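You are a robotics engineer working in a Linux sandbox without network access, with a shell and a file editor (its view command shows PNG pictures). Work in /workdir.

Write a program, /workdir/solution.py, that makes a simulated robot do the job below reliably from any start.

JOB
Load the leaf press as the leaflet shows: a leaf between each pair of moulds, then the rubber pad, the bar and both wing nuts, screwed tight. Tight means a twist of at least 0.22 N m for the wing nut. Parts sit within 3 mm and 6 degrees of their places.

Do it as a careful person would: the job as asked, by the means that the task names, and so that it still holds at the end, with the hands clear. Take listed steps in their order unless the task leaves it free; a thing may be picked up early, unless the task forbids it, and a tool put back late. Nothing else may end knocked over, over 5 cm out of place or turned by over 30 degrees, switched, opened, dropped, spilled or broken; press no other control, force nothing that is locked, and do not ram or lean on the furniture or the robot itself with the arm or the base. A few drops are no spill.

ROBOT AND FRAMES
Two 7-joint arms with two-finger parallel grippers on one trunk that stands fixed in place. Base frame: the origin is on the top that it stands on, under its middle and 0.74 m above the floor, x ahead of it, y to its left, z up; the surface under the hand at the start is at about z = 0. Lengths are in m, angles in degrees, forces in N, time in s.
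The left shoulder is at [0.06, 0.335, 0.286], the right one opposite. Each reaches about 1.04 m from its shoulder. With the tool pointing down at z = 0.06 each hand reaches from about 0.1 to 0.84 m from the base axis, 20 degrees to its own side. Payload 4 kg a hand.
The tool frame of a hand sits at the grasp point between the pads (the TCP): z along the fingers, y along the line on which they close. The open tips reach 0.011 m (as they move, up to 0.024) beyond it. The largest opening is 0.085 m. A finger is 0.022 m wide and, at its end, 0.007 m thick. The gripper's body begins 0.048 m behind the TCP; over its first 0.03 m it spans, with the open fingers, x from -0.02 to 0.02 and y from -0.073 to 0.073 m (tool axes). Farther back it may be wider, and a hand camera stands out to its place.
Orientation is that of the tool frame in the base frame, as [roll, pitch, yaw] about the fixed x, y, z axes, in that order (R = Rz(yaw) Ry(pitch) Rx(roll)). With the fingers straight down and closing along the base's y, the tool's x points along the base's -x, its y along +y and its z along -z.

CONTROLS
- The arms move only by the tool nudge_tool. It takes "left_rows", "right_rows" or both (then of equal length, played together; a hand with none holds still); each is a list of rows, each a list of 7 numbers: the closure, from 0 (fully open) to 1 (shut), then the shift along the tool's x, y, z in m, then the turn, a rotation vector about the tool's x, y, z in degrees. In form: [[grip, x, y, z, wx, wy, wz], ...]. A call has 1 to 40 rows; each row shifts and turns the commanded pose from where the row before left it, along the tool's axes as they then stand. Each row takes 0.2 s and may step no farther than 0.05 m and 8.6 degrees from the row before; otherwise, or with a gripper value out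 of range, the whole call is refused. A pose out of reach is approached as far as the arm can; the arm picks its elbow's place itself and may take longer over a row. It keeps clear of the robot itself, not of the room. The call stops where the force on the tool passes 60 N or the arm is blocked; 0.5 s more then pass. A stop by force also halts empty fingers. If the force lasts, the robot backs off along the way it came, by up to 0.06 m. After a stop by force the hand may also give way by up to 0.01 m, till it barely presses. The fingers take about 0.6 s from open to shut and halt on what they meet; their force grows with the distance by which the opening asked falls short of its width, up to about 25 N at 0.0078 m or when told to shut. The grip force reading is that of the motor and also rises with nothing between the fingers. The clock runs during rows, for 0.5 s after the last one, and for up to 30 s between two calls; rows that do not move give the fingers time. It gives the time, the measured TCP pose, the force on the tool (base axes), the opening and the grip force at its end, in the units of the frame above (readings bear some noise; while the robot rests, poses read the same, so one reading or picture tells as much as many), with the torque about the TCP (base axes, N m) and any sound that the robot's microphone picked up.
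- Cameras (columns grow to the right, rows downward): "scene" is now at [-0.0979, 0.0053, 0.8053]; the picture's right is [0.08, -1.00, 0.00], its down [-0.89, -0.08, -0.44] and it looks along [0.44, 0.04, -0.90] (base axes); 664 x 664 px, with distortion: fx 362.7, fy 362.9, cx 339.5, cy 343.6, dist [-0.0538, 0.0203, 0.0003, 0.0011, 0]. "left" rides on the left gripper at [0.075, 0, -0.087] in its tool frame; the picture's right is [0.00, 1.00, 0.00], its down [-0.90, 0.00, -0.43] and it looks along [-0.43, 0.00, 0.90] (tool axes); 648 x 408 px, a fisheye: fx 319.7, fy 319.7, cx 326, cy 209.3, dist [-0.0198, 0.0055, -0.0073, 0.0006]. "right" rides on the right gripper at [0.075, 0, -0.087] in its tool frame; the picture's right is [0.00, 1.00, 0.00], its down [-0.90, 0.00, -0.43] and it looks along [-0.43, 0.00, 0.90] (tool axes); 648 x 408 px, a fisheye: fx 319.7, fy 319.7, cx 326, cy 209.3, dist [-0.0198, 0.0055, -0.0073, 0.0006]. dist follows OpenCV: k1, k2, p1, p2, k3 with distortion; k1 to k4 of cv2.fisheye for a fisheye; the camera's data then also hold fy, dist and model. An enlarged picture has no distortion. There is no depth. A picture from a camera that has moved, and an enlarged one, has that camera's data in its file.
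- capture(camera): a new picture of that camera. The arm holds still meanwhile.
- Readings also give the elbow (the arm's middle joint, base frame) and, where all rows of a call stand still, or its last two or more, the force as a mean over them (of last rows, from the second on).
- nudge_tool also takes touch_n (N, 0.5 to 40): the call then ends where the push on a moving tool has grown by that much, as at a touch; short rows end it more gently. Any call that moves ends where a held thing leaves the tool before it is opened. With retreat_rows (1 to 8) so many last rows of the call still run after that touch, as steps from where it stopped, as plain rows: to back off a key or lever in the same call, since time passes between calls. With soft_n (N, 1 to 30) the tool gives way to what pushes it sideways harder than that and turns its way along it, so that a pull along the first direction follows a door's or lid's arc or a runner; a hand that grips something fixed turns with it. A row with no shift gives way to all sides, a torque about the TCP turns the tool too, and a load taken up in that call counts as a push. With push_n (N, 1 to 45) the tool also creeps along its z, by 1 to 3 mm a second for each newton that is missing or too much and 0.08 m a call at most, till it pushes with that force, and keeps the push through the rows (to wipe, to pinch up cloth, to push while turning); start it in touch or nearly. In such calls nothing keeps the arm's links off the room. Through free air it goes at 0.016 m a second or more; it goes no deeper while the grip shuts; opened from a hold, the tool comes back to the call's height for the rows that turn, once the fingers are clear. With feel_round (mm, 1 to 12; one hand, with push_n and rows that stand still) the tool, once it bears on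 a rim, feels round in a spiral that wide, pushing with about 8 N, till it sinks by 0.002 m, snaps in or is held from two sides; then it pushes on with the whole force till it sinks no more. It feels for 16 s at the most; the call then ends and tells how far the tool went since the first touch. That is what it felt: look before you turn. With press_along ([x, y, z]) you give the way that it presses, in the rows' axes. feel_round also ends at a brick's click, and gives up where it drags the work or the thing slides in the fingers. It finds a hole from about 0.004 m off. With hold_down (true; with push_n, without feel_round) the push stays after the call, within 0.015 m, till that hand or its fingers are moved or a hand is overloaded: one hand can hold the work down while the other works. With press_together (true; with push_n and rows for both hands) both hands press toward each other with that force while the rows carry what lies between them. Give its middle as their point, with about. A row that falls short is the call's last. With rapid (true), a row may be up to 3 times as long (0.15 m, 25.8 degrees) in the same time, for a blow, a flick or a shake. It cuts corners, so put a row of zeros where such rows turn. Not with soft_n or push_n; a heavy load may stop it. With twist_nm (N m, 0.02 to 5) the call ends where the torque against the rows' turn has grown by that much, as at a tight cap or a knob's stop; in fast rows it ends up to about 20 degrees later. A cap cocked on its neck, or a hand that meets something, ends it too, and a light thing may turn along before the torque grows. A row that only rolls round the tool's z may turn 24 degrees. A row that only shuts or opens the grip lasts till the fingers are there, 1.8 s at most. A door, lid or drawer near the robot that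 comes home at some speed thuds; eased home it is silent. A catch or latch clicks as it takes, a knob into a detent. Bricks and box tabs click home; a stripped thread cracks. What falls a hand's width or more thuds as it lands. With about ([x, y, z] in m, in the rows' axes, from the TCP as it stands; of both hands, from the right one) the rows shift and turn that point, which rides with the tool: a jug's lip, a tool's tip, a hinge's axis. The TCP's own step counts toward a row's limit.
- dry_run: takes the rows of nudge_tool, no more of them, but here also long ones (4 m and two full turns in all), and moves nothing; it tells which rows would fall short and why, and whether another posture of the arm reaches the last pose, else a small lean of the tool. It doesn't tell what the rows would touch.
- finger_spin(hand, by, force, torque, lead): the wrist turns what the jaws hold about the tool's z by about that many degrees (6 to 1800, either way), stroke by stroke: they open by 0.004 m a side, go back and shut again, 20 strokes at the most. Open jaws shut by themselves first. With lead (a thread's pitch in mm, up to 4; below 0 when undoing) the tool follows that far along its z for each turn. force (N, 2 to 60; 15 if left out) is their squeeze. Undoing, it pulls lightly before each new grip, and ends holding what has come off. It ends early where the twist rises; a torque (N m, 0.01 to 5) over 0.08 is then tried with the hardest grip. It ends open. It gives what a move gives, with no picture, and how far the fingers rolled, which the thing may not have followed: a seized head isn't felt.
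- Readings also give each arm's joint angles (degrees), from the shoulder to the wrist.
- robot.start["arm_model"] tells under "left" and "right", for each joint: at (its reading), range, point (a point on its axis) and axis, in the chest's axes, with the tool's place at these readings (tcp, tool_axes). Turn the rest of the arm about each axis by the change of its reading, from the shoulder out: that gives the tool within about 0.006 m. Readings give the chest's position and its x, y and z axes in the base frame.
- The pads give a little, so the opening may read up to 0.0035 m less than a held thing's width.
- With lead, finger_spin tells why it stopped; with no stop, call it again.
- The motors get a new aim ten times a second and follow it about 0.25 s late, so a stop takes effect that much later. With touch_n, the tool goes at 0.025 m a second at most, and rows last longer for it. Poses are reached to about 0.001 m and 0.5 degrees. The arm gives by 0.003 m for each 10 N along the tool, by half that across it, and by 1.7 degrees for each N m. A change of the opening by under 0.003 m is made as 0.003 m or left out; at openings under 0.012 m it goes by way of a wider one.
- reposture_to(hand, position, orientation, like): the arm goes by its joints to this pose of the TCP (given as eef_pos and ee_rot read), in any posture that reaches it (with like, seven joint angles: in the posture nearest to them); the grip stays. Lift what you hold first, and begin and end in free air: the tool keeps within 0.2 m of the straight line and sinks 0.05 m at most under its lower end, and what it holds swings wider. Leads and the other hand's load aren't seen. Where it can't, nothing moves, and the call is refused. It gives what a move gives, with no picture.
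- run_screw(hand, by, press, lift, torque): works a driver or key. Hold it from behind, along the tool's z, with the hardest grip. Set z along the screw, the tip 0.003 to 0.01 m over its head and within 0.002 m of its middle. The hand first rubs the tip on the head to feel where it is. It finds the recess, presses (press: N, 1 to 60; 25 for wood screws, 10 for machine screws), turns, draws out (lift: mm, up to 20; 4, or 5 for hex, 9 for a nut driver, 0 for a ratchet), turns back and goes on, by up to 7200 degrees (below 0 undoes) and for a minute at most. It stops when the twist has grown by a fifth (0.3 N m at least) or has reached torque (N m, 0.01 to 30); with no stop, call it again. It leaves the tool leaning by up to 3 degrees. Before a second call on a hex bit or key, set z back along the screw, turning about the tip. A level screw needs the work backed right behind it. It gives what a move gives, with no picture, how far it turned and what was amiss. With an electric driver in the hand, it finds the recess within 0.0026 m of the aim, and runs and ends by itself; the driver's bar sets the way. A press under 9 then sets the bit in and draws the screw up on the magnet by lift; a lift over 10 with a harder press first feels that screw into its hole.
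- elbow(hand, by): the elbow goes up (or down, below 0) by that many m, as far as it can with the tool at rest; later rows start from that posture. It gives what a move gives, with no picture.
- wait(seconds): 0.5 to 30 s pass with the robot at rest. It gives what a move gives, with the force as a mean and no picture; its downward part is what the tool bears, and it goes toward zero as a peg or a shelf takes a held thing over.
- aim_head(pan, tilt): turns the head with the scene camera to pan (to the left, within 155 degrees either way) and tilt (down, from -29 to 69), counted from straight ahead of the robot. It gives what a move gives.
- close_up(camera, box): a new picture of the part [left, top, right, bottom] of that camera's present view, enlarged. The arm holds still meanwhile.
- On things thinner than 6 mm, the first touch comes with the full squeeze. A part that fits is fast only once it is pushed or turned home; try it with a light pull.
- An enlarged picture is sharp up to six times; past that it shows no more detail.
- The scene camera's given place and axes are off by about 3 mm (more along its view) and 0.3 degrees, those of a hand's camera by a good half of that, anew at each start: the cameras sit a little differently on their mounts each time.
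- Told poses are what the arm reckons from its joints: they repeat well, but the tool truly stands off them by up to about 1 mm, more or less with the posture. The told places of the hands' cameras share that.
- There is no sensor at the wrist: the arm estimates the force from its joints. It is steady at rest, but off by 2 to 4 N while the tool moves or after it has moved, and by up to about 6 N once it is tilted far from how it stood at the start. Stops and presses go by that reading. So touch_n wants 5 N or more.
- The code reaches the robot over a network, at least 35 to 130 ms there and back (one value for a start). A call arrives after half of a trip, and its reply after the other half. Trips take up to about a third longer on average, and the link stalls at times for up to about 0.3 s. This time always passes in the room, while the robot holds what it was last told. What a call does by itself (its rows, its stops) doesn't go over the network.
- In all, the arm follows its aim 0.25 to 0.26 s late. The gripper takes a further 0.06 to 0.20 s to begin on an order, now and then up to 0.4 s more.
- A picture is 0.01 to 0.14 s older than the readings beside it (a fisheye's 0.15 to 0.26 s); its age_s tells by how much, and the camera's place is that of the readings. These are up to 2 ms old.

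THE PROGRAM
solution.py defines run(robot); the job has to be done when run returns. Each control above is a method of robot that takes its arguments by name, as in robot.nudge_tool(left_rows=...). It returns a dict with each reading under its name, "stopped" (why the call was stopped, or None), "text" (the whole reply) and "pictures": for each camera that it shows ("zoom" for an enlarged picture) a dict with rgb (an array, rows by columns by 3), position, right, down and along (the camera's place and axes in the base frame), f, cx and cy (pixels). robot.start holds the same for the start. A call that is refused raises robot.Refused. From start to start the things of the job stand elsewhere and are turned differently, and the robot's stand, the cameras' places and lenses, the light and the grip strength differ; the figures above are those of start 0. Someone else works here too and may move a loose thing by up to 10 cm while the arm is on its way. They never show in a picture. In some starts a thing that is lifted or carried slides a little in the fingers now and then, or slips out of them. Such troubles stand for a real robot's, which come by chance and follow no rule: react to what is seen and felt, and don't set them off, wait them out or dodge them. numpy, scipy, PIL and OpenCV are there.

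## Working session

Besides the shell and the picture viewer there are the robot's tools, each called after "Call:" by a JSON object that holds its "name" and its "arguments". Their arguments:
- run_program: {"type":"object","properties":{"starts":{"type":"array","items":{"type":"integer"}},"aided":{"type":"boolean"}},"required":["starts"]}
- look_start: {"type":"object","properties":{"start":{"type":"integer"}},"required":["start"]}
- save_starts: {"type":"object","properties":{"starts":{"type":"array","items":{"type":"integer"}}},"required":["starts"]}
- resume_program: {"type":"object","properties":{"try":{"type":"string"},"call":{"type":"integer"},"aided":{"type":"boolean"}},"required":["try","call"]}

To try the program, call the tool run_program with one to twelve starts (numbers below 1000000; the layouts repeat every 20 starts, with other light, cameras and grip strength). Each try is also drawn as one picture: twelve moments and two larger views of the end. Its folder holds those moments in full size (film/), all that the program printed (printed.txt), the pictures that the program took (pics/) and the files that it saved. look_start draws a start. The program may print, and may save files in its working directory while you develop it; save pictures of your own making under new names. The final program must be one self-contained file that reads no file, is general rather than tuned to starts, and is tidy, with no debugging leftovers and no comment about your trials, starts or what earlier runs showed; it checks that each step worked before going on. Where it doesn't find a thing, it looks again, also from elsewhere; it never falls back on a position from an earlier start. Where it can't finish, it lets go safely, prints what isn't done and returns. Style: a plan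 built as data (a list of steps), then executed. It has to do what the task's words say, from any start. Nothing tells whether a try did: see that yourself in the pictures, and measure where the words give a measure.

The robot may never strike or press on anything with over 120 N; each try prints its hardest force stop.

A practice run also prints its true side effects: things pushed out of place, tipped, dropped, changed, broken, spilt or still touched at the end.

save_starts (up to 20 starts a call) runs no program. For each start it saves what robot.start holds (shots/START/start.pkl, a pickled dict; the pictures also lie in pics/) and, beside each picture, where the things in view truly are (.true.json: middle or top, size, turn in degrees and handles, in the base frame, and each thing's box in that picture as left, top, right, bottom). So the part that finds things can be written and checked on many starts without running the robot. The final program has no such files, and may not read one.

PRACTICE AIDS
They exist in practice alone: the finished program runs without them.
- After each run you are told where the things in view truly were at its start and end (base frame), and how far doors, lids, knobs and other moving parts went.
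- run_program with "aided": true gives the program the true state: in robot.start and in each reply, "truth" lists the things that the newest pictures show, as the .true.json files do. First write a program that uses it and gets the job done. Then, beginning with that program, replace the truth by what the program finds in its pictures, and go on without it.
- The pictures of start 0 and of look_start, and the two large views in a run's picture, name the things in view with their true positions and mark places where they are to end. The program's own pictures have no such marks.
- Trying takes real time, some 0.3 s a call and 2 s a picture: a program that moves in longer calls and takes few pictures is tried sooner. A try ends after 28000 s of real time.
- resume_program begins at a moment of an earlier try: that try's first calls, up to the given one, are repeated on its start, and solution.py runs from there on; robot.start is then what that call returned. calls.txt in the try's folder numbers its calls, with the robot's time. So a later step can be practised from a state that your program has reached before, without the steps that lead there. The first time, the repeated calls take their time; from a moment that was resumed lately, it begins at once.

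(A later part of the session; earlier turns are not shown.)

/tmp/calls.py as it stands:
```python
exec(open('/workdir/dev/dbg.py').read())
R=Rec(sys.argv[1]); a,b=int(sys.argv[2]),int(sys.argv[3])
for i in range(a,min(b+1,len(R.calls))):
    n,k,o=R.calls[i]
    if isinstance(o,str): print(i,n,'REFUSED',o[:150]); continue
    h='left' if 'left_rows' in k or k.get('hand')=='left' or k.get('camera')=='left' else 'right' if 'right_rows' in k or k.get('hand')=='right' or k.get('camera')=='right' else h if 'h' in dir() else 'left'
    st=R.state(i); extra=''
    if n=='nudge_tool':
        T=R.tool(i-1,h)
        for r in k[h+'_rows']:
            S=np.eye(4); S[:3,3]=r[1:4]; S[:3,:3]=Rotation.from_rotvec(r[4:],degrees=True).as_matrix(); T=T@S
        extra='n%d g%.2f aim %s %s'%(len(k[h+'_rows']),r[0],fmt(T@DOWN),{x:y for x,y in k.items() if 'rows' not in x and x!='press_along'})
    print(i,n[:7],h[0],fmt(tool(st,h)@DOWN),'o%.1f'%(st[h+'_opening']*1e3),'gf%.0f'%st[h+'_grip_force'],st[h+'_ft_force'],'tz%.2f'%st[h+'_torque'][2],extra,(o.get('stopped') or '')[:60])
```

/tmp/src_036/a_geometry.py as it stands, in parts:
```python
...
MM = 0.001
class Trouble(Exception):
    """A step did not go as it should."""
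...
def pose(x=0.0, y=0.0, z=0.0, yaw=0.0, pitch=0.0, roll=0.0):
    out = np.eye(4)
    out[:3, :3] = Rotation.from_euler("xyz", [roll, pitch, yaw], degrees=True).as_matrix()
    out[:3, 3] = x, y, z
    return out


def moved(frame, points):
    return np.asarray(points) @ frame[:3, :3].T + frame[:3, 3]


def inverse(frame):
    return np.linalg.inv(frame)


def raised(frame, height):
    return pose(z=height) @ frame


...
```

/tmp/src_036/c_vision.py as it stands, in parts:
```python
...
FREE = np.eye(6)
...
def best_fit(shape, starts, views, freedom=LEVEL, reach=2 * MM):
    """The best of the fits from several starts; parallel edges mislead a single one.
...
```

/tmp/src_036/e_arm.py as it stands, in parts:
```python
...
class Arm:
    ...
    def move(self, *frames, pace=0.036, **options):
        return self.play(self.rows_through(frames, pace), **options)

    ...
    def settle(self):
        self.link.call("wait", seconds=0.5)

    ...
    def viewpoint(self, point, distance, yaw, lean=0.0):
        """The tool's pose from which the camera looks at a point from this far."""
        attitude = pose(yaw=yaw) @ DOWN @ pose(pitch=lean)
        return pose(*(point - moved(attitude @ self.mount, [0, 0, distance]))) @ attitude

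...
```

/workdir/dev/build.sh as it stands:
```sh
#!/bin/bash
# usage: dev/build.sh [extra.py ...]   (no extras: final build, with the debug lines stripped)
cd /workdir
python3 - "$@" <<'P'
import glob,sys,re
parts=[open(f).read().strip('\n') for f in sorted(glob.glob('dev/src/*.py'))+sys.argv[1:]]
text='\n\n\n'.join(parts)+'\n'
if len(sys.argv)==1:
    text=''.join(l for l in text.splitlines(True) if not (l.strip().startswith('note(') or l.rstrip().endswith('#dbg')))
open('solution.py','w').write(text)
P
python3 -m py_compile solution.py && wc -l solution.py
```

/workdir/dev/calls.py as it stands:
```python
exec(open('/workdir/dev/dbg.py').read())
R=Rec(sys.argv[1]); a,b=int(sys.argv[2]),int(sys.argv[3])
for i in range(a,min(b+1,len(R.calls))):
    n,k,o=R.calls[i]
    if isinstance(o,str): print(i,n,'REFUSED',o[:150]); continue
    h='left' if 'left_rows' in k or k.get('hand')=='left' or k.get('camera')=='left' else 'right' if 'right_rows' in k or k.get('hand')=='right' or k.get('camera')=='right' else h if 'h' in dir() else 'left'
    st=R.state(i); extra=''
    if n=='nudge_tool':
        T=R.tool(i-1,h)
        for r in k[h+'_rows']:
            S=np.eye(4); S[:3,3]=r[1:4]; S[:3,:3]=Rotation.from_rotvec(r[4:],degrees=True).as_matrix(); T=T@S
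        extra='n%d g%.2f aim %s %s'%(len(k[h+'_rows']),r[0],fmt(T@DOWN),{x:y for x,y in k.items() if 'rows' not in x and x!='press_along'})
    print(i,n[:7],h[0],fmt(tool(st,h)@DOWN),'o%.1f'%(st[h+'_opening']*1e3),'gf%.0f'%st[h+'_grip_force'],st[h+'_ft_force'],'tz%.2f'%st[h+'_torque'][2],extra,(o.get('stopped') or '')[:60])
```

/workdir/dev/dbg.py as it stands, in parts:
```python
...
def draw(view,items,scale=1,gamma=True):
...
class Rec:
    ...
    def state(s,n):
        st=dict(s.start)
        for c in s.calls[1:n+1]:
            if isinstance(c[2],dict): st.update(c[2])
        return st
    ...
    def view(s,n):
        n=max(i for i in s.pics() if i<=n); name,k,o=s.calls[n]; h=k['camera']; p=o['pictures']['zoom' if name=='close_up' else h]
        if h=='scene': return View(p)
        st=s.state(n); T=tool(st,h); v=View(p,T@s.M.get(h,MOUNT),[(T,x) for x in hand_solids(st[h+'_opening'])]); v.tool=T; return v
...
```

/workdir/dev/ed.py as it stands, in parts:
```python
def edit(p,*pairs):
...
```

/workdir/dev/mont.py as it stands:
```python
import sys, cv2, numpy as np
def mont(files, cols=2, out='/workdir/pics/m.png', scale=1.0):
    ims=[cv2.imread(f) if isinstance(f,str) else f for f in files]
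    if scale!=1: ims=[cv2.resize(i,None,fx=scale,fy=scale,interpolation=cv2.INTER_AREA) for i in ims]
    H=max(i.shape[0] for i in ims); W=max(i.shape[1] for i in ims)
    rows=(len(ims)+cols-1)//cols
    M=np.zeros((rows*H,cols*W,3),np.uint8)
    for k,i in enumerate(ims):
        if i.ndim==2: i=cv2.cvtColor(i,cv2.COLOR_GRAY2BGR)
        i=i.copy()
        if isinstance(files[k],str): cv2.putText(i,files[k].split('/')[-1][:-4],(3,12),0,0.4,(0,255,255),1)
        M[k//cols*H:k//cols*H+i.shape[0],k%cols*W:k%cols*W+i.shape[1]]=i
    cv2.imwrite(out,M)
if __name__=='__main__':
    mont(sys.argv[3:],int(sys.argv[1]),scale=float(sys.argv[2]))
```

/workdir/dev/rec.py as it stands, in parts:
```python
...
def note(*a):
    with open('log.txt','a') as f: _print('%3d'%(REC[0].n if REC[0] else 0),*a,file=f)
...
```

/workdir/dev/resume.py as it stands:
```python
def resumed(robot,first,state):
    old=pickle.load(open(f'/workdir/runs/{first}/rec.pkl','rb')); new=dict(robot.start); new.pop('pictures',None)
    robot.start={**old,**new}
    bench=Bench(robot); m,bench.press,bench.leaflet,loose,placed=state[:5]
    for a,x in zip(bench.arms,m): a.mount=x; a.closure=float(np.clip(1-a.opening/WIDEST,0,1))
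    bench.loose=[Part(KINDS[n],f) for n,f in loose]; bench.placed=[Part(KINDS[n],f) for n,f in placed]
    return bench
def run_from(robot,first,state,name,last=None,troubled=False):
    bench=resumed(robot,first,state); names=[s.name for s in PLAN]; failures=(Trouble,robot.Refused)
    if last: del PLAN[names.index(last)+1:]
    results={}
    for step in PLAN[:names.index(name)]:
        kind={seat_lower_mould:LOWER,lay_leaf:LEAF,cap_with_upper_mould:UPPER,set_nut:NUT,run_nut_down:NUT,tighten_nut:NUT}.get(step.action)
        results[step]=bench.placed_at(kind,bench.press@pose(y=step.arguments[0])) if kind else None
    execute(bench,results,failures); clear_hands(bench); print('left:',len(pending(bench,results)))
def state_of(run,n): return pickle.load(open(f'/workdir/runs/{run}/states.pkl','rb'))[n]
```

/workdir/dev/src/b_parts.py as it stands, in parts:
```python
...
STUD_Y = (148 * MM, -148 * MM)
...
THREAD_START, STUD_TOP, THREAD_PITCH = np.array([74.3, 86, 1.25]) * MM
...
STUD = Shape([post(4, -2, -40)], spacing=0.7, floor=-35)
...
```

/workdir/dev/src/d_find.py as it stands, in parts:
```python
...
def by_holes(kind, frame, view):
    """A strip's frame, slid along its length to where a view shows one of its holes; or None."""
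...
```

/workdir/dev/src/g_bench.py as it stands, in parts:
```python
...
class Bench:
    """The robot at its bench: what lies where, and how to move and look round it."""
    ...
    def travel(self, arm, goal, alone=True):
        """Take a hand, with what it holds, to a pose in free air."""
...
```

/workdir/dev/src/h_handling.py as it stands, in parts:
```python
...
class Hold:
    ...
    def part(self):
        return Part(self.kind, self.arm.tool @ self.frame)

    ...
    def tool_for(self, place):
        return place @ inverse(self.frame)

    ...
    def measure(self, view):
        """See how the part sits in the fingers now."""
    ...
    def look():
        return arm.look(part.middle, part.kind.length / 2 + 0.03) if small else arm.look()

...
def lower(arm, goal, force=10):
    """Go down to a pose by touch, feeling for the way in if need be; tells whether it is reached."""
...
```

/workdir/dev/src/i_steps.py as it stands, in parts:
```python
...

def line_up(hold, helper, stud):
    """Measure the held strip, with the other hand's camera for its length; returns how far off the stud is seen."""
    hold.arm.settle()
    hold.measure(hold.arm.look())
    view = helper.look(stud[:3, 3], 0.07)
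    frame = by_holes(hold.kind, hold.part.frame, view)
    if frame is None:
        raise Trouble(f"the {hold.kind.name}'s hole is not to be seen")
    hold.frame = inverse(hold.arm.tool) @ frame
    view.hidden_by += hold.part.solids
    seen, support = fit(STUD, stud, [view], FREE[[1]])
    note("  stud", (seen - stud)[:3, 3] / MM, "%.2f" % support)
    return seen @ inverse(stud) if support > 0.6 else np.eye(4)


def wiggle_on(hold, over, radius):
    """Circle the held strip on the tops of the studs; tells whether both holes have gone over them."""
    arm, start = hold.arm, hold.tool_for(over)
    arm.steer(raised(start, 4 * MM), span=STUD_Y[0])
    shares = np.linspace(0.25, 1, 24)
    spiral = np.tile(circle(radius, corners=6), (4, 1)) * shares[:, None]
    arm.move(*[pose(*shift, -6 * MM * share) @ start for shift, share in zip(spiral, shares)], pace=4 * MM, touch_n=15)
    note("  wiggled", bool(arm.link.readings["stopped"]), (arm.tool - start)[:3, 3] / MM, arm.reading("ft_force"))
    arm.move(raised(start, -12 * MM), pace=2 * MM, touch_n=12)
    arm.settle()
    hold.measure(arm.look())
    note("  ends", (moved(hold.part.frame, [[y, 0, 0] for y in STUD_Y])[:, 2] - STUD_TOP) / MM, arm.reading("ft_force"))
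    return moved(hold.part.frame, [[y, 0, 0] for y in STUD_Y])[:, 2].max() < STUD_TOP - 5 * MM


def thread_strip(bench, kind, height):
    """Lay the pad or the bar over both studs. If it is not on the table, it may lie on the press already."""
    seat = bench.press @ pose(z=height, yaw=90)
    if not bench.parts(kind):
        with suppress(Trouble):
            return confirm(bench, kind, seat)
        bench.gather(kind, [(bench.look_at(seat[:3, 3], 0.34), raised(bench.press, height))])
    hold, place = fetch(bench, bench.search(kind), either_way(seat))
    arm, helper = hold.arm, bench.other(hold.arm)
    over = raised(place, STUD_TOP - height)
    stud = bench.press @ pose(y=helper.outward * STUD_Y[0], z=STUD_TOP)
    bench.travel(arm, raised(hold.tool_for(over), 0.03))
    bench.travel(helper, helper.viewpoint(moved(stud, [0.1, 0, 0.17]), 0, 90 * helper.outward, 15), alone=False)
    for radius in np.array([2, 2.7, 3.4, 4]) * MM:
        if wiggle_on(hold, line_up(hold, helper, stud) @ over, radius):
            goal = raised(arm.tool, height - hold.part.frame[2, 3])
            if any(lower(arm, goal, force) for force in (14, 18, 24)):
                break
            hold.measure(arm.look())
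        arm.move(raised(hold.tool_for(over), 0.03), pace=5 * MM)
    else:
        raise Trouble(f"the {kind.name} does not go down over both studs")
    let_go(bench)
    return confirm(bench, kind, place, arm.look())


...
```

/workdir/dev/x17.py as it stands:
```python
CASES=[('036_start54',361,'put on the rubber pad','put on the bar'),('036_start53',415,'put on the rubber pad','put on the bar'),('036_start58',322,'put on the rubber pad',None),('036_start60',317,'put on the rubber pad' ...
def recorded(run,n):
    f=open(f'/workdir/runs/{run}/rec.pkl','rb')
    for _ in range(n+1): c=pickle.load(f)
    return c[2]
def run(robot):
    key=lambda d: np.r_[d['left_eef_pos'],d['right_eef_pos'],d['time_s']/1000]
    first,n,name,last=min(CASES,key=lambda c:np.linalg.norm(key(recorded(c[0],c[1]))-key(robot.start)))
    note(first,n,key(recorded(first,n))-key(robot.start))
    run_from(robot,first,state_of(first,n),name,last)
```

Call:
{"name": "resume_program", "arguments": {"try": "036_start54", "call": 361}}

```text
start 54: the program ran to its end; ended at 571 s after 0 calls; force stops 0; side effects: none; picture: runs/037_start54/film.png
truly, at the start (base frame, m): lower mould middle [0.197, 0.241, 0.011], turned -113.0 degrees; leaf blank middle [0.463, 0.419, 0.019], turned -88.0 degrees; upper mould middle [0.244, -0.223, 0.006], turned -79.0 degrees; lower mould middle [0.231, 0.362, 0.011], turned 16.0 degrees; leaf blank middle [0.465, 0.363, 0.019], turned -88.0 degrees; upper mould middle [0.205, -0.313, 0.006], turned 73.0 degrees; lower mould middle [0.31, 0.261, 0.011], turned -108.0 degrees; leaf blank middle [0.467, 0.307, 0.019], turned -88.0 degrees; upper mould middle [0.345, -0.217, 0.006], turned -98.0 degrees; lower mould middle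 [0.333, 0.346, 0.011], turned 113.0 degrees; leaf blank middle [0.469, 0.251, 0.019], turned -88.0 degrees; upper mould middle [0.391, -0.307, 0.006], turned -116.0 degrees; rubber pad middle [0.228, 0.026, 0.005], turned -96.0 degrees; press bar middle [0.462, -0.016, 0.008], turned -81.0 degrees; wing nut middle [0.521, -0.223, 0.012], turned -52.0 degrees; wing nut middle [0.508, -0.295, 0.01], turned -73.0 degrees
truly, at the end (base frame, m): lower mould middle [0.338, -0.009, 0.027], turned 90.0 degrees; leaf blank middle [0.338, -0.074, 0.029], turned -90.0 degrees; upper mould middle [0.338, 0.057, 0.036], turned -90.0 degrees; lower mould middle [0.339, -0.075, 0.027], turned 90.0 degrees; leaf blank middle [0.339, -0.009, 0.029], turned -90.0 degrees; upper mould middle [0.338, -0.009, 0.036], turned -90.0 degrees; lower mould middle [0.338, 0.057, 0.027], turned 90.0 degrees; leaf blank middle [0.338, 0.057, 0.029], turned -90.0 degrees; upper mould middle [0.339, -0.076, 0.036], turned -90.0 degrees; lower mould middle [0.338, 0.123, 0.027], turned 90.0 degrees; leaf blank middle [0.339, 0.124, 0.029], turned -90.0 degrees; upper mould middle [0.338, 0.123, 0.036], turned -90.0 degrees; rubber pad middle [0.228, 0.026, 0.005], turned -96.0 degrees; press bar middle [0.462, -0.016, 0.008], turned -81.0 degrees; wing nut middle [0.521, -0.223, 0.012], turned -52.0 degrees; wing nut middle [0.508, -0.295, 0.01], turned -73.0 degrees
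1]))-key(robot.start)))
                                                            ~~~^^^^^^^^^^^^^^^^^^^^^
  File "solution.py", line 2031, in <lambda>
    key=lambda d: np.r_[d['left_eef_pos'],d['right_eef_pos'],d['time_s']/1000]
                        ~^^^^^^^^^^^^^^^^
KeyError: 'left_eef_pos'
```

```bash
cd /workdir && sed -i "s/recorded(c\[0\],c\[1\])/recorded(c[0],c[1]-1)/; s/recorded(first,n)/recorded(first,n-1)/" dev/x17.py && dev/build.sh dev/resume.py dev/x17.py dev/rec.py && for a in "036_start54 360" "036_start53 414" "036_start58 321" "036_start60 316" "036_start51 347"; do set -- $a; python dev/calls.py $1 $2 $(($2+1)) | cut -c1-40; done
```

```text
2067 solution.py
360 wait l [480.1 330.3 336.1 | 179.9 t0
361 close_u r [328.9 -9.3 115.7 | 0.4 t2
414 wait l [479.9 330.2 336.2 | 179.9 t0
415 close_u r [348.5 -109.4 116.7 | -179
321 wait l [481.1 329.3 336.4 | -180.0 t
322 close_u r [352.2 -110.8 116.2 | 179.
316 wait l [480.2 329.4 337.3 | 179.7 t0
317 close_u r [346.6 -10.1 116.7 | 179.7
347 wait l [479.9 329.6 336.2 | -180.0 t
348 close_u r [348.4 -10.0 116.8 | 180.0
```

Call:
{"name": "resume_program", "arguments": {"try": "036_start54", "call": 360}}

```text
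start 54: the program ran to its end; ended at 725 s after 84 calls; force stops 0; side effects: none; picture: runs/038_start54/film.png
truly, at the start (base frame, m): lower mould middle [0.197, 0.241, 0.011], turned -113.0 degrees; leaf blank middle [0.463, 0.419, 0.019], turned -88.0 degrees; upper mould middle [0.244, -0.223, 0.006], turned -79.0 degrees; lower mould middle [0.231, 0.362, 0.011], turned 16.0 degrees; leaf blank middle [0.465, 0.363, 0.019], turned -88.0 degrees; upper mould middle [0.205, -0.313, 0.006], turned 73.0 degrees; lower mould middle [0.31, 0.261, 0.011], turned -108.0 degrees; leaf blank middle [0.467, 0.307, 0.019], turned -88.0 degrees; upper mould middle [0.345, -0.217, 0.006], turned -98.0 degrees; lower mould middle [0.333, 0.346, 0.011], turned 113.0 degrees; leaf blank middle [0.469, 0.251, 0.019], turned -88.0 degrees; upper mould middle [0.391, -0.307, 0.006], turned -116.0 degrees; rubber pad middle [0.228, 0.026, 0.005], turned -96.0 degrees; press bar middle [0.462, -0.016, 0.008], turned -81.0 degrees; wing nut middle [0.521, -0.223, 0.012], turned -52.0 degrees; wing nut middle [0.508, -0.295, 0.01], turned -73.0 degrees
truly, at the end (base frame, m): lower mould middle [0.338, -0.009, 0.027], turned 90.0 degrees; upper mould middle [0.338, 0.057, 0.036], turned -90.0 degrees; lower mould middle [0.339, -0.076, 0.027], turned 90.0 degrees; upper mould middle [0.338, -0.009, 0.036], turned -90.0 degrees; lower mould middle [0.338, 0.057, 0.027], turned 90.0 degrees; upper mould middle [0.339, -0.076, 0.036], turned -90.0 degrees; lower mould middle [0.338, 0.123, 0.027], turned 90.0 degrees; upper mould middle [0.338, 0.123, 0.036], turned -90.0 degrees; rubber pad middle [0.338, 0.024, 0.047], turned -90.0 degrees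; press bar middle [0.338, 0.024, 0.059], turned 90.0 degrees; wing nut middle [0.521, -0.223, 0.012], turned -52.0 degrees; wing nut middle [0.508, -0.295, 0.01], turned -73.0 degrees; leaf rest middle [0.466, 0.335, 0.009], turned -88.0 degrees; leaflet middle [0.642, 0.126, 0.133], turned -88.0 degrees; green stock box middle [0.648, 0.474, 0.029], turned -88.0 degrees
left: 0
```

```bash
cd /workdir && cat runs/038*/log.txt | cut -c1-170
```

```text
  0 036_start54 361 [-0. -0. -0.  0. -0.  0.  0.]
  0 put on the rubber pad
  0   left grip 40 lean 12 cost 1.6 [230.2 25.3 0.0 | 83.9 t0.0]
  8   sighted [0.5 1.5 0.0 | -0.1 t0.0] 0.94
  8   hole -0.0 0.88
 13   sighted [0.0 0.3 0.0 | -0.0 t0.0] 0.95
 22   in hand [0.0 -0.4 0.5 | 0.3 t1.3] [-0.    1.26  0.25] 0.86 [-0.0 -0.5 0.9 | 0.0 t0.0] 0.74
 23   hole -2.0 0.92
 23   stud [ 0.   -1.55  0.  ] 0.70
 30   wiggled False [ 1.03 -1.22 -5.91] [2.1, -3.2, -0.2]
 33   in hand [-0.1 0.2 -0.9 | -0.2 t1.5] [-0.   -1.46 -0.22] 0.95 [0.0 0.3 -2.0 | -0.2 t0.0] 0.86
 33   ends [ -9.41 -15.59] [2.0, -2.6, -0.8]
 34   lowered True [-0.2  0.1  8.4] [2.8, -2.3, -0.1]
 35   felt stopped in row 2 (left hand): it sank and bears again, or is held from two sides; the commanded pose is now the measured one [-0.5  1.6 -0.4] [3.3, 0.4, 1.5]
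 39   placed [1.8 -0.3 -0.1 | -0.3 t0.1] corner 0.1 0.90
 39 put on the bar
 39   right grip 40 lean 0 cost 0.8 [468.6 -15.2 0.0 | 99.0 t0.0]
 46   sighted [0.2 5.2 0.0 | 0.1 t0.0] 0.96
 46   hole -0.0 0.95
 50   sighted [0.0 0.5 0.0 | -0.1 t0.0] 0.92
 59   in hand [-0.1 0.5 3.9 | -0.0 t0.6] [-0.    0.57 -0.04] 0.93 [0.0 0.6 4.4 | 0.0 t0.0] 0.88
 60   hole -1.6 0.99
 60   stud [0.   1.06 0.  ] 0.67
 62   wiggled False [ 0.67 -1.38 -5.51] [-1.1, 1.5, -6.4]
 65   in hand [3.0 -0.9 -4.3 | 0.1 t0.5] [ 0.   -0.49  0.1 ] 0.92 [-0.0 -0.9 -4.7 | 0.1 t0.0] 0.90
 65   ends [-16.21 -16.9 ] [0.0, 0.4, -5.2]
 66   lowered False [ 0.2   0.5  -1.15] [-1.7, -1.5, 0.2]
 70   placed [-1.3 -1.2 -0.6 | -0.1 t0.1] corner -0.3 0.98
 84 !! left: 0
```

```bash
cd /workdir && cat > /tmp/a.py <<'E'
exec(open('/workdir/dev/dbg.py').read())
R0=Rec('036_start54'); R=Rec('038_start54'); R.M=R0.M; R.start=R0.state(360)
ims=[]
for n in (22,23,59,60):
    v=R.view(n); im=draw(v,[],2 if n in (22,59) else 1)
    ims.append(im[:648,324:972] if n in (22,59) else im)
mont(ims,2)
E
python /tmp/a.py
```

```text
(no output)
```

View /workdir/pics/m.png

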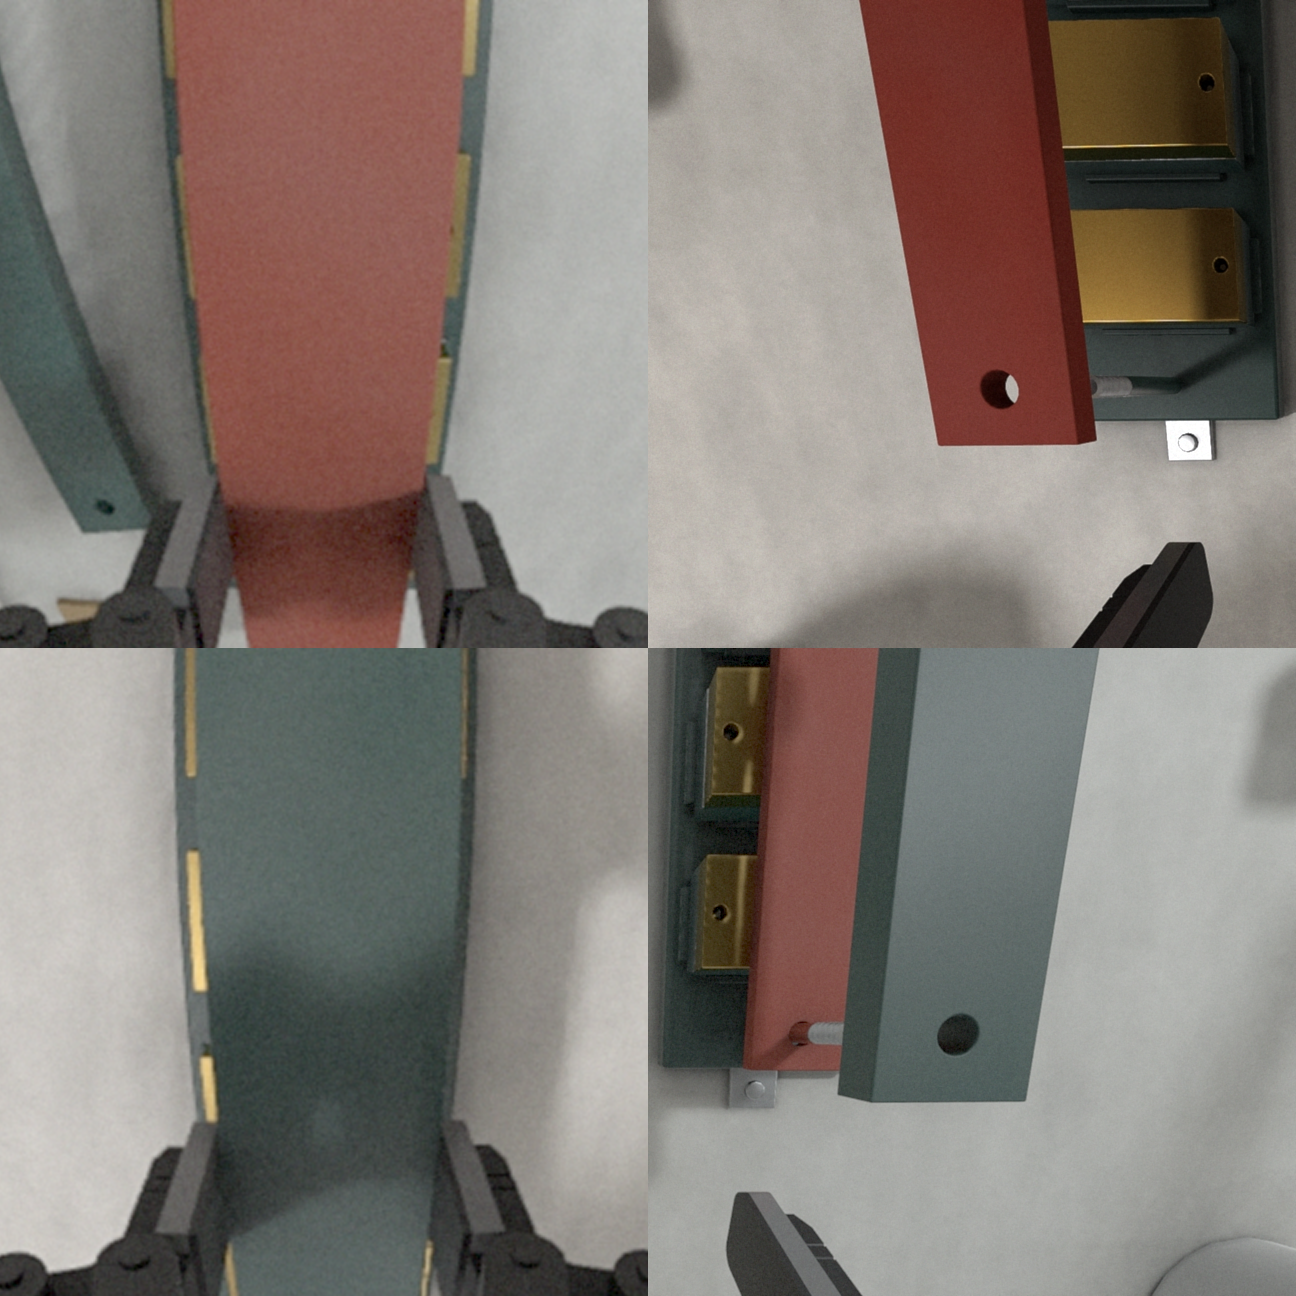

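```bash
cd /workdir && cat > /tmp/e.py <<'E'
exec(open('/workdir/dev/ed.py').read())
edit('i_steps.py',
(('def line_up(hold','def wiggle_on'),'''def watch_stud(bench, helper):
    """Post the free hand beside the stud on its side; returns the stud's top as that hand sees it."""
    stud = bench.press @ pose(y=helper.outward * STUD_Y[0], z=STUD_TOP)
    bench.travel(helper, helper.viewpoint(moved(stud, [0.1, 0, 0.17]), 0, 90 * helper.outward, 15), alone=False)
    view = helper.look(stud[:3, 3], 0.07, bench.hold.part.solids)
    seen, support = best_fit(STUD, [stud @ pose(y=y * MM) for y in (0, 1.5, -1.5)], [view], FREE[[1]])
    note("  stud", (seen - stud)[:3, 3] / MM, "%.2f" % support)
    return seen if support > 0.55 else stud


def line_up(hold, helper, stud):
    """See how a strip sits in the fingers. Only the other hand can see where it ends."""
    hold.arm.settle()
    hold.measure(hold.arm.look())
    frame = by_holes(hold.kind, hold.part.frame, helper.look(stud[:3, 3], 0.07))
    if frame is None:
        raise Trouble(f"the hole in the {hold.kind.name} is not to be seen")
    hold.frame = inverse(hold.arm.tool) @ frame


'''),
(('''    stud = bench.press @ pose(y=helper.outward * STUD_Y[0], z=STUD_TOP)
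    bench.travel(arm, raised(hold.tool_for(over), 0.03))''','''    else:
        raise Trouble(f"the {kind.name} does not go down'''),'''    bench.travel(arm, raised(hold.tool_for(over), 0.03))
    stud = watch_stud(bench, helper)
    over = pose(*(stud @ pose(y=-helper.outward * STUD_Y[0]) - over)[:2, 3]) @ over
    for radius in np.array([2, 2.7, 3.4, 4]) * MM:
        arm.move(raised(hold.tool_for(over), 0.01), pace=5 * MM)
        line_up(hold, helper, stud)
        if wiggle_on(hold, over, radius):
            goal = raised(arm.tool, height - hold.part.frame[2, 3])
            if any(lower(arm, goal, force) for force in (14, 18, 24)):
                break
            hold.measure(arm.look())
'''))
E
python /tmp/e.py && dev/build.sh dev/resume.py dev/x17.py dev/rec.py && grep -n "def thread_strip" -A28 dev/src/i_steps.py
```

```text
2073 solution.py
167:def thread_strip(bench, kind, height):
168-    """Lay the pad or the bar over both studs. If it is not on the table, it may lie on the press already."""
169-    seat = bench.press @ pose(z=height, yaw=90)
170-    if not bench.parts(kind):
171-        with suppress(Trouble):
172-            return confirm(bench, kind, seat)
173-        bench.gather(kind, [(bench.look_at(seat[:3, 3], 0.34), raised(bench.press, height))])
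174-    hold, place = fetch(bench, bench.search(kind), either_way(seat))
175-    arm, helper = hold.arm, bench.other(hold.arm)
176-    over = raised(place, STUD_TOP - height)
177-    bench.travel(arm, raised(hold.tool_for(over), 0.03))
178-    stud = watch_stud(bench, helper)
179-    over = pose(*(stud @ pose(y=-helper.outward * STUD_Y[0]) - over)[:2, 3]) @ over
180-    for radius in np.array([2, 2.7, 3.4, 4]) * MM:
181-        arm.move(raised(hold.tool_for(over), 0.01), pace=5 * MM)
182-        line_up(hold, helper, stud)
183-        if wiggle_on(hold, over, radius):
184-            goal = raised(arm.tool, height - hold.part.frame[2, 3])
185-            if any(lower(arm, goal, force) for force in (14, 18, 24)):
186-                break
187-            hold.measure(arm.look())
188-    else:
189-        raise Trouble(f"the {kind.name} does not go down over both studs")
190-    let_go(bench)
191-    return confirm(bench, kind, place, arm.look())
192-
193-
194-# ---------------------------------------------------------------- the wing nuts
195-
```

Call:
{"name": "resume_program", "arguments": {"try": "036_start58", "call": 321}}

```text
start 58: the program ran to its end; ended at 1330 s after 464 calls; force stops 0; side effects: none; picture: runs/039_start58/film.png
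truly, at the start (base frame, m): lower mould middle [0.249, 0.144, 0.011], turned 119.0 degrees; leaf blank middle [0.486, 0.254, 0.019], turned -90.0 degrees; upper mould middle [0.173, -0.287, 0.006], turned -80.0 degrees; lower mould middle [0.138, 0.24, 0.011], turned -83.0 degrees; leaf blank middle [0.486, 0.198, 0.019], turned -90.0 degrees; upper mould middle [0.268, -0.363, 0.006], turned -87.0 degrees; lower mould middle [0.37, 0.176, 0.011], turned -86.0 degrees; leaf blank middle [0.486, 0.142, 0.019], turned -90.0 degrees; upper mould middle [0.382, -0.315, 0.006], turned -74.0 degrees; lower mould middle [0.385, 0.293, 0.011], turned -66.0 degrees; leaf blank middle [0.487, 0.086, 0.019], turned -90.0 degrees; upper mould middle [0.319, -0.452, 0.006], turned -8.0 degrees; rubber pad middle [0.229, -0.077, 0.005], turned -85.0 degrees; press bar middle [0.491, -0.157, 0.008], turned -93.0 degrees; wing nut middle [0.388, -0.446, 0.01], turned -108.0 degrees; wing nut middle [0.576, -0.34, 0.012], turned 40.0 degrees
truly, at the end (base frame, m): lower mould middle [0.339, -0.174, 0.027], turned 90.0 degrees; leaf blank middle [0.338, 0.023, 0.029], turned -91.0 degrees; upper mould middle [0.339, -0.11, 0.036], turned -90.0 degrees; lower mould middle [0.339, -0.11, 0.027], turned 90.0 degrees; leaf blank middle [0.339, -0.175, 0.029], turned -88.0 degrees; upper mould middle [0.339, -0.044, 0.036], turned -90.0 degrees; lower mould middle [0.338, 0.023, 0.027], turned -90.0 degrees; leaf blank middle [0.339, -0.044, 0.029], turned 90.0 degrees; upper mould middle [0.338, 0.023, 0.036], turned 90.0 degrees; lower mould middle [0.339, -0.044, 0.027], turned -90.0 degrees; leaf blank middle [0.339, -0.108, 0.029], turned -90.0 degrees; upper mould middle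 [0.339, -0.174, 0.036], turned 90.0 degrees; rubber pad middle [0.338, -0.076, 0.046], turned 90.0 degrees; press bar middle [0.337, -0.076, 0.059], turned -90.0 degrees; wing nut middle [0.338, -0.224, 0.078], turned -89.0 degrees; wing nut middle [0.338, 0.072, 0.078], turned -101.0 degrees
left: 0
```

```bash
cd /workdir && cat runs/039*/log.txt | cut -c1-150 | grep -v "turned 1[78]\|turned 3[0-9] False"
```

```text
  0 036_start58 322 [-0.  0.  0.  0. -0. -0.  0.]
  0 put on the rubber pad
  0   right grip 40 lean 12 cost 1.6 [226.6 -77.6 0.0 | 94.9 t0.0]
  5   sighted [1.0 -2.3 0.0 | -0.4 t0.0] 0.97
  5   hole -0.4 0.95
 10   sighted [-0.0 0.2 0.0 | 0.1 t0.0] 0.97
 19   stud [-0.    0.59  0.  ] 0.82
 22   in hand [-2.9 0.1 -0.3 | -0.2 t0.3] [ 0.   -0.31 -0.23] 0.96 [0.0 0.1 -0.0 | -0.2 t0.0] 0.96
 23   hole -0.8 0.89
 25   wiggled False [ 0.57 -1.45 -5.54] [-1.9, 0.9, 0.1]
 28   in hand [0.7 0.0 -0.3 | -0.3 t0.6] [ 0.   -0.61 -0.34] 0.95 [0.0 -0.0 0.3 | -0.3 t0.0] 0.93
 28   ends [-12.42 -11.39] [-1.1, 0.0, -0.8]
 29   lowered False [0.1 0.5 0.1] [-1.4, -0.5, 5.9]
 33   placed [-1.6 0.9 -0.9 | -0.3 t0.2] corner -0.2 0.95
 33 put on the bar
 33   right grip 40 lean 0 cost 0.8 [486.1 -157.1 0.0 | 89.4 t0.0]
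 38   sighted [8.4 -5.9 0.0 | -2.9 t0.0] 0.80
 38   hole -10.0 0.97
 47   sighted [-0.0 0.7 0.0 | -0.1 t0.0] 0.91
 55   stud [0.   0.43 0.  ] 0.87
 58   in hand [0.1 -0.2 -0.5 | -0.1 t0.3] [-0.    0.28 -0.14] 0.94 [-0.0 -0.2 -0.3 | -0.1 t0.0] 0.93
 59   hole 1.2 0.99
 62   wiggled False [ 0.11 -0.92 -6.19] [-0.8, 0.1, -5.9]
 65   in hand [0.2 0.0 -0.2 | -0.1 t0.1] [-0.    0.14 -0.12] 0.92 [0.0 0.0 -0.0 | -0.1 t0.0] 0.92
 65   ends [-11.43 -11.42] [-1.0, 0.6, -6.3]
 66   lowered False [ 0.4  -0.2   0.08] [-1.6, -1.7, 4.5]
 70   placed [1.3 -0.8 0.1 | -0.1 t0.3] corner 1.0 0.95
 70 put on the left wing nut
 75   sighted [0.0 0.0 0.0 | 0.0 t0.0] 0.86
 75   right grip 18 lean 0 cost 0.9 [576.3 -340.7 0.0 | 39.7 t0.0]
 78   sighted [-0.3 0.0 0.0 | -0.0 t0.0] 0.95
 87   sighted [-0.2 0.2 0.0 | 0.4 t0.0] 0.92
 93   in hand [0.0 -0.2 0.3 | -0.5 t0.1] [ 0.02  0.06 -0.46] 0.96 [0.0 -0.2 0.3 | -0.5 t0.0] 0.96
 96   lowered False [0.34 0.24 0.48] [-0.5, -1.4, 5.7]
 99 run down the left wing nut
108   nut on stud [337.1 71.7 74.2 | 0.3 t0.0] [-0.5 0.2 -0.1 | 0.2 t0.0] 0.96
114   turned 110 False [337.9 72.4 96.4 | -132.4 t179.5] [2.3, 2.1, 2.7] 0.05 0.0175
175   nut on stud [338.0 72.7 67.6 | 69.8 t0.0] [1.2 -0.4 -0.7 | 0.5 t0.0] 0.85
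175 put on the right wing nut
184   sighted [-0.0 0.0 -0.0 | 0.0 t0.0] 0.92
184   right grip 40 lean 12 cost 4.0 [399.5 -450.1 9.6 | -109.4 t90.0]
187   sighted [0.1 0.0 0.6 | 0.0 t1.1] 0.92
191   sighted [0.1 0.0 0.2 | -0.0 t0.3] 0.95
201   put down [ 0.44 -0.91  0.47]
208   sighted [0.0 -0.0 0.0 | 0.0 t0.0] 0.86
208   right grip 18 lean 0 cost 0.9 [390.0 -441.2 0.0 | -178.2 t0.0]
211   sighted [0.6 -0.0 0.0 | 0.5 t0.0] 0.95
215   sighted [0.1 -0.2 0.0 | -0.2 t0.0] 0.93
221   in hand [-0.3 0.2 0.4 | -0.3 t0.4] [ 0.15  0.37 -0.32] 0.98 [-0.2 0.1 0.3 | -0.2 t0.0] 0.98
225   lowered True [0.05 0.29 0.9 ] [-0.5, 0.4, -0.3]
228 run down the right wing nut
231   nut on stud [338.1 -224.6 74.1 | 90.7 t0.0] [-0.1 -0.2 -0.2 | 0.7 t0.0] 0.92
237   turned 138 False [338.0 -223.9 96.3 | -69.3 t179.9] [-2.2, 3.3, 4.6] -0.12 0.0175
298   nut on stud [337.5 -223.6 67.6 | 133.8 t0.0] [1.1 -0.2 -0.6 | 0.8 t0.0] 0.90
298 tighten the left wing nut
305   nut on stud [337.4 71.2 67.7 | 70.3 t0.0] [-1.6 0.1 0.1 | 0.6 t0.0] 0.91
342   turned 14 True [337.6 71.3 96.6 | 53.0 t179.7] [-0.2, -0.9, 3.8] 0.22 0.0185
343   turned 1 False [337.7 71.4 96.6 | 52.2 t179.7] [-0.2, -1.0, 1.1] 0.46 0.0185
344   turned 1 False [337.7 71.4 96.6 | 51.3 t179.8] [-1.4, -1.5, 3.9] 0.59 0.0189
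346   turned 1 False [337.6 71.7 96.9 | 50.0 t179.8] [-0.6, -3.1, 1.1] 0.58 0.0192
351   turned 1 True [337.6 71.7 96.8 | 48.9 t179.8] [0.6, -0.8, 0.8] 0.40 0.0185
352   turned 1 False [337.6 71.8 96.8 | 47.9 t179.9] [0.4, -0.7, 1.2] 0.61 0.0189
354   turned 1 False [337.7 71.8 96.8 | 46.6 t179.9] [0.0, -1.5, 1.1] 0.77 0.0192
359   nut on stud [337.6 71.1 65.8 | -99.7 t0.0] [0.0 0.2 -0.7 | 11.2 t0.0] 0.88
359 tighten the right wing nut
366   nut on stud [338.6 -224.6 67.9 | 134.0 t0.0] [-1.5 -0.1 0.3 | 0.2 t0.0] 0.82
403   turned 5 True [338.4 -224.4 97.1 | 54.5 t179.7] [-1.9, 2.9, -0.6] 0.68 0.0203
413   turned 4 True [338.1 -223.6 96.6 | 52.1 t180.0] [-0.6, -0.2, 0.1] 0.71 0.022
418   nut on stud [337.9 -224.8 66.5 | -89.4 t0.0] [0.4 -0.6 0.0 | 16.0 t0.0] 0.83
418 make sure that the left wing nut is still tight
427   nut on stud [337.6 71.3 66.1 | -99.5 t0.0] [-0.2 -0.0 0.2 | 0.1 t0.0] 0.87
440   turned 11 True [337.9 72.0 97.2 | 46.9 t179.7] [0.7, -0.7, 0.9] 0.52 0.0189
442   turned 1 False [337.9 72.0 97.2 | 46.0 t179.8] [1.6, -1.7, 0.1] 0.76 0.0192
448   turned 3 True [337.3 70.4 97.2 | 42.7 t179.9] [-1.8, -1.7, 0.8] 0.40 0.0206
449   turned 1 False [337.4 70.4 97.2 | 41.8 t179.8] [-2.6, -1.3, 3.3] 0.82 0.0213
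454   nut on stud [337.3 71.1 66.0 | -100.7 t0.0] [0.3 -0.1 -0.5 | 15.0 t0.0] 0.86
464 !! left: 0
```

```bash
cd /workdir && python dev/calls.py 036_start60 362 382 | cut -c1-70 && cat > dev/x18.py <<'E'
def run(robot):
    first='036_start60'
    old=Bench.search
    def search(bench,kind):
        return old(bench,kind)
    st=list(state_of(first,317)); st[3]=[p for p in st[3] if p[0]!='rubber pad']
    run_from(robot,first,st,'put on the rubber pad','put on the bar')
E
dev/build.sh dev/resume.py dev/x18.py dev/rec.py
```

```text
362 nudge_t r [473.8 -402.7 335.8 | 170.1 t0.1] o85.1 gf0 [0.6, 0.1, -
363 wait r [473.7 -402.7 335.9 | 170.1 t0.1] o85.1 gf0 [0.6, 0.1, -1.0
364 nudge_t l [291.4 4.1 162.6 | 93.9 t10.1] o28.1 gf0 [0.2, 0.5, -1.5
365 nudge_t l [292.6 5.5 162.6 | 94.0 t10.1] o32.0 gf0 [1.8, 0.7, -1.7
366 nudge_t l [292.6 5.5 162.6 | 94.0 t10.1] o32.0 gf0 [1.8, 0.6, -1.8
367 wait l [292.6 5.5 162.6 | 94.0 t10.1] o32.0 gf0 [1.8, 0.5, -1.6] t
368 nudge_t r [473.7 -402.7 335.9 | 170.1 t0.1] o85.1 gf0 [1.0, -0.7, 
369 nudge_t r [473.7 -402.7 335.9 | 170.1 t0.1] o85.1 gf0 [0.9, -0.6, 
370 wait r [473.7 -402.7 335.9 | 170.1 t0.1] o85.1 gf0 [0.9, -0.7, -0.
371 nudge_t l [479.0 330.2 336.0 | -179.8 t0.1] o32.0 gf0 [1.1, -2.1, 
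372 wait l [479.0 330.1 335.9 | -179.8 t0.1] o32.0 gf0 [1.1, -2.2, -1.
373 nudge_t l [479.0 330.1 335.9 | -179.8 t0.1] o85.1 gf0 [1.0, -2.1, 
374 wait l [479.0 330.1 335.9 | -179.8 t0.1] o85.1 gf0 [1.0, -2.0, -1.
375 capture l [479.0 330.1 335.9 | -179.8 t0.1] o85.1 gf0 [1.0, -2.0, 
376 close_u l [479.0 330.1 335.9 | -179.8 t0.1] o85.1 gf0 [1.0, -2.0, 
377 close_u l [479.0 330.1 335.9 | -179.8 t0.1] o85.1 gf0 [1.0, -2.0, 
378 capture l [479.0 330.1 335.9 | -179.8 t0.1] o85.1 gf0 [1.0, -2.0, 
379 capture r [473.7 -402.7 335.9 | 170.1 t0.1] o85.1 gf0 [0.8, -0.6, 
380 close_u r [473.7 -402.7 335.9 | 170.1 t0.1] o85.1 gf0 [0.8, -0.6, 
381 close_u r [473.7 -402.7 335.9 | 170.1 t0.1] o85.1 gf0 [0.8, -0.6, 
382 nudge_t l [201.5 173.6 227.3 | 59.8 t10.0] o85.1 gf0 [1.5, 0.7, 0.
2070 solution.py
```

Call:
{"name": "resume_program", "arguments": {"try": "036_start60", "call": 374}}

```text
start 60: the program ran to its end; ended at 810 s after 95 calls; force stops 0; side effects: none; picture: runs/040_start60/film.png
truly, at the start (base frame, m): lower mould middle [0.224, 0.271, 0.011], turned -52.0 degrees; leaf blank middle [0.488, 0.383, 0.019], turned -89.0 degrees; upper mould middle [0.229, -0.201, 0.006], turned -118.0 degrees; lower mould middle [0.215, 0.387, 0.011], turned -84.0 degrees; leaf blank middle [0.488, 0.327, 0.019], turned -89.0 degrees; upper mould middle [0.206, -0.334, 0.006], turned -117.0 degrees; lower mould middle [0.409, 0.244, 0.011], turned 3.0 degrees; leaf blank middle [0.489, 0.271, 0.019], turned -89.0 degrees; upper mould middle [0.411, -0.197, 0.006], turned 178.0 degrees; lower mould middle [0.347, 0.387, 0.011], turned -85.0 degrees; leaf blank middle [0.489, 0.215, 0.019], turned -89.0 degrees; upper mould middle [0.355,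 -0.298, 0.006], turned -96.0 degrees; rubber pad middle [0.185, 0.028, 0.005], turned -104.0 degrees; press bar middle [0.494, -0.012, 0.008], turned -88.0 degrees; wing nut middle [0.516, -0.23, 0.012], turned -37.0 degrees; wing nut middle [0.44, -0.359, 0.01], turned 61.0 degrees
truly, at the end (base frame, m): lower mould middle [0.338, 0.057, 0.027], turned -91.0 degrees; upper mould middle [0.338, 0.057, 0.036], turned 89.0 degrees; lower mould middle [0.338, -0.01, 0.027], turned 90.0 degrees; upper mould middle [0.338, -0.01, 0.036], turned -90.0 degrees; lower mould middle [0.338, 0.124, 0.027], turned -90.0 degrees; upper mould middle [0.338, 0.124, 0.036], turned -90.0 degrees; lower mould middle [0.339, -0.076, 0.027], turned -90.0 degrees; upper mould middle [0.339, -0.076, 0.036], turned 90.0 degrees; rubber pad middle [0.338, 0.025, 0.047], turned -90.0 degrees; press bar middle [0.338, 0.024, 0.059], turned 90.0 degrees; wing nut middle [0.516, -0.23, 0.012], turned -37.0 degrees; wing nut middle [0.44, -0.359, 0.01], turned 61.0 degrees; leaf rest middle [0.489, 0.299, 0.009], turned -89.0 degrees; green stock box middle [0.648, 0.474, 0.029], turned -88.0 degrees; leaflet middle [0.642, 0.024, 0.133], turned -90.0 degrees
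left: 0
```

```bash
cd /workdir && cat runs/040*/log.txt | cut -c1-150 | grep -v "turned 1[78]\|turned 3[0-9] False" | head -70
```

```text
  0 put on the rubber pad
  5   placed [0.1 0.4 0.9 | 0.3 t0.1] corner 1.2 0.42
  8   left grip 40 lean 12 cost 1.6 [300.3 18.1 42.0 | 105.3 t0.0]
 11   sighted [-0.4 -0.6 0.0 | 0.0 t0.0] 0.97
 11   hole 0.4 0.93
 20   sighted [0.0 0.2 0.0 | -0.0 t0.0] 0.99
 28   stud [ 0.   -0.31  0.  ] 0.79
 31   in hand [0.6 -0.3 -0.7 | -0.2 t0.1] [-0.    0.05 -0.2 ] 0.97 [-0.0 -0.3 -0.6 | -0.2 t0.0] 0.97
 32   hole 0.4 0.87
 34   wiggled False [ 0.23 -1.02 -6.22] [0.1, 3.3, -0.7]
 37   in hand [-0.6 0.0 -0.1 | -0.0 t0.1] [ 0.    0.1  -0.03] 0.97 [-0.0 0.0 -0.0 | -0.0 t0.0] 0.96
 37   ends [-12.19 -11.16] [-0.1, 0.9, -0.5]
 38   lowered True [ 0.1   0.1  19.53] [0.0, 0.4, -2.4]
 39   felt None [-0.2   2.8  -1.17] [-4.1, -9.3, 6.5]
 43   placed [1.8 -0.1 -0.7 | -0.3 t0.2] corner -0.2 0.94
 43 put on the bar
 43   right grip 40 lean 0 cost 0.8 [481.9 -13.8 0.0 | 91.7 t0.0]
 50   sighted [21.5 -13.0 0.0 | -0.2 t0.0] 0.84
 50   hole -19.6 0.95
 56   sighted [0.0 0.7 0.0 | -0.0 t0.0] 0.92
 64   stud [ 0.   -0.01  0.  ] 0.79
 67   in hand [0.1 -0.2 -0.7 | -0.1 t0.1] [-0.    0.12 -0.1 ] 0.88 [-0.0 -0.2 -0.6 | -0.1 t0.0] 0.87
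 68   hole -0.4 0.99
 72   wiggled False [ 0.52 -1.26 -5.38] [1.1, 0.2, -4.7]
 75   in hand [0.2 -0.0 -0.0 | -0.1 t0.1] [-0.    0.14 -0.07] 0.90 [0.0 -0.0 0.1 | -0.1 t0.0] 0.89
 75   ends [-12.09 -13.12] [1.0, -1.0, -4.6]
 76   lowered True [-0.1  -0.2   5.29] [0.6, -1.1, -4.5]
 77   felt None [-1.1   1.   -3.11] [1.1, -0.3, 3.4]
 81   placed [-1.3 -1.0 -0.7 | -0.5 t0.1] corner -0.5 0.96
 95 !! left: 0
```

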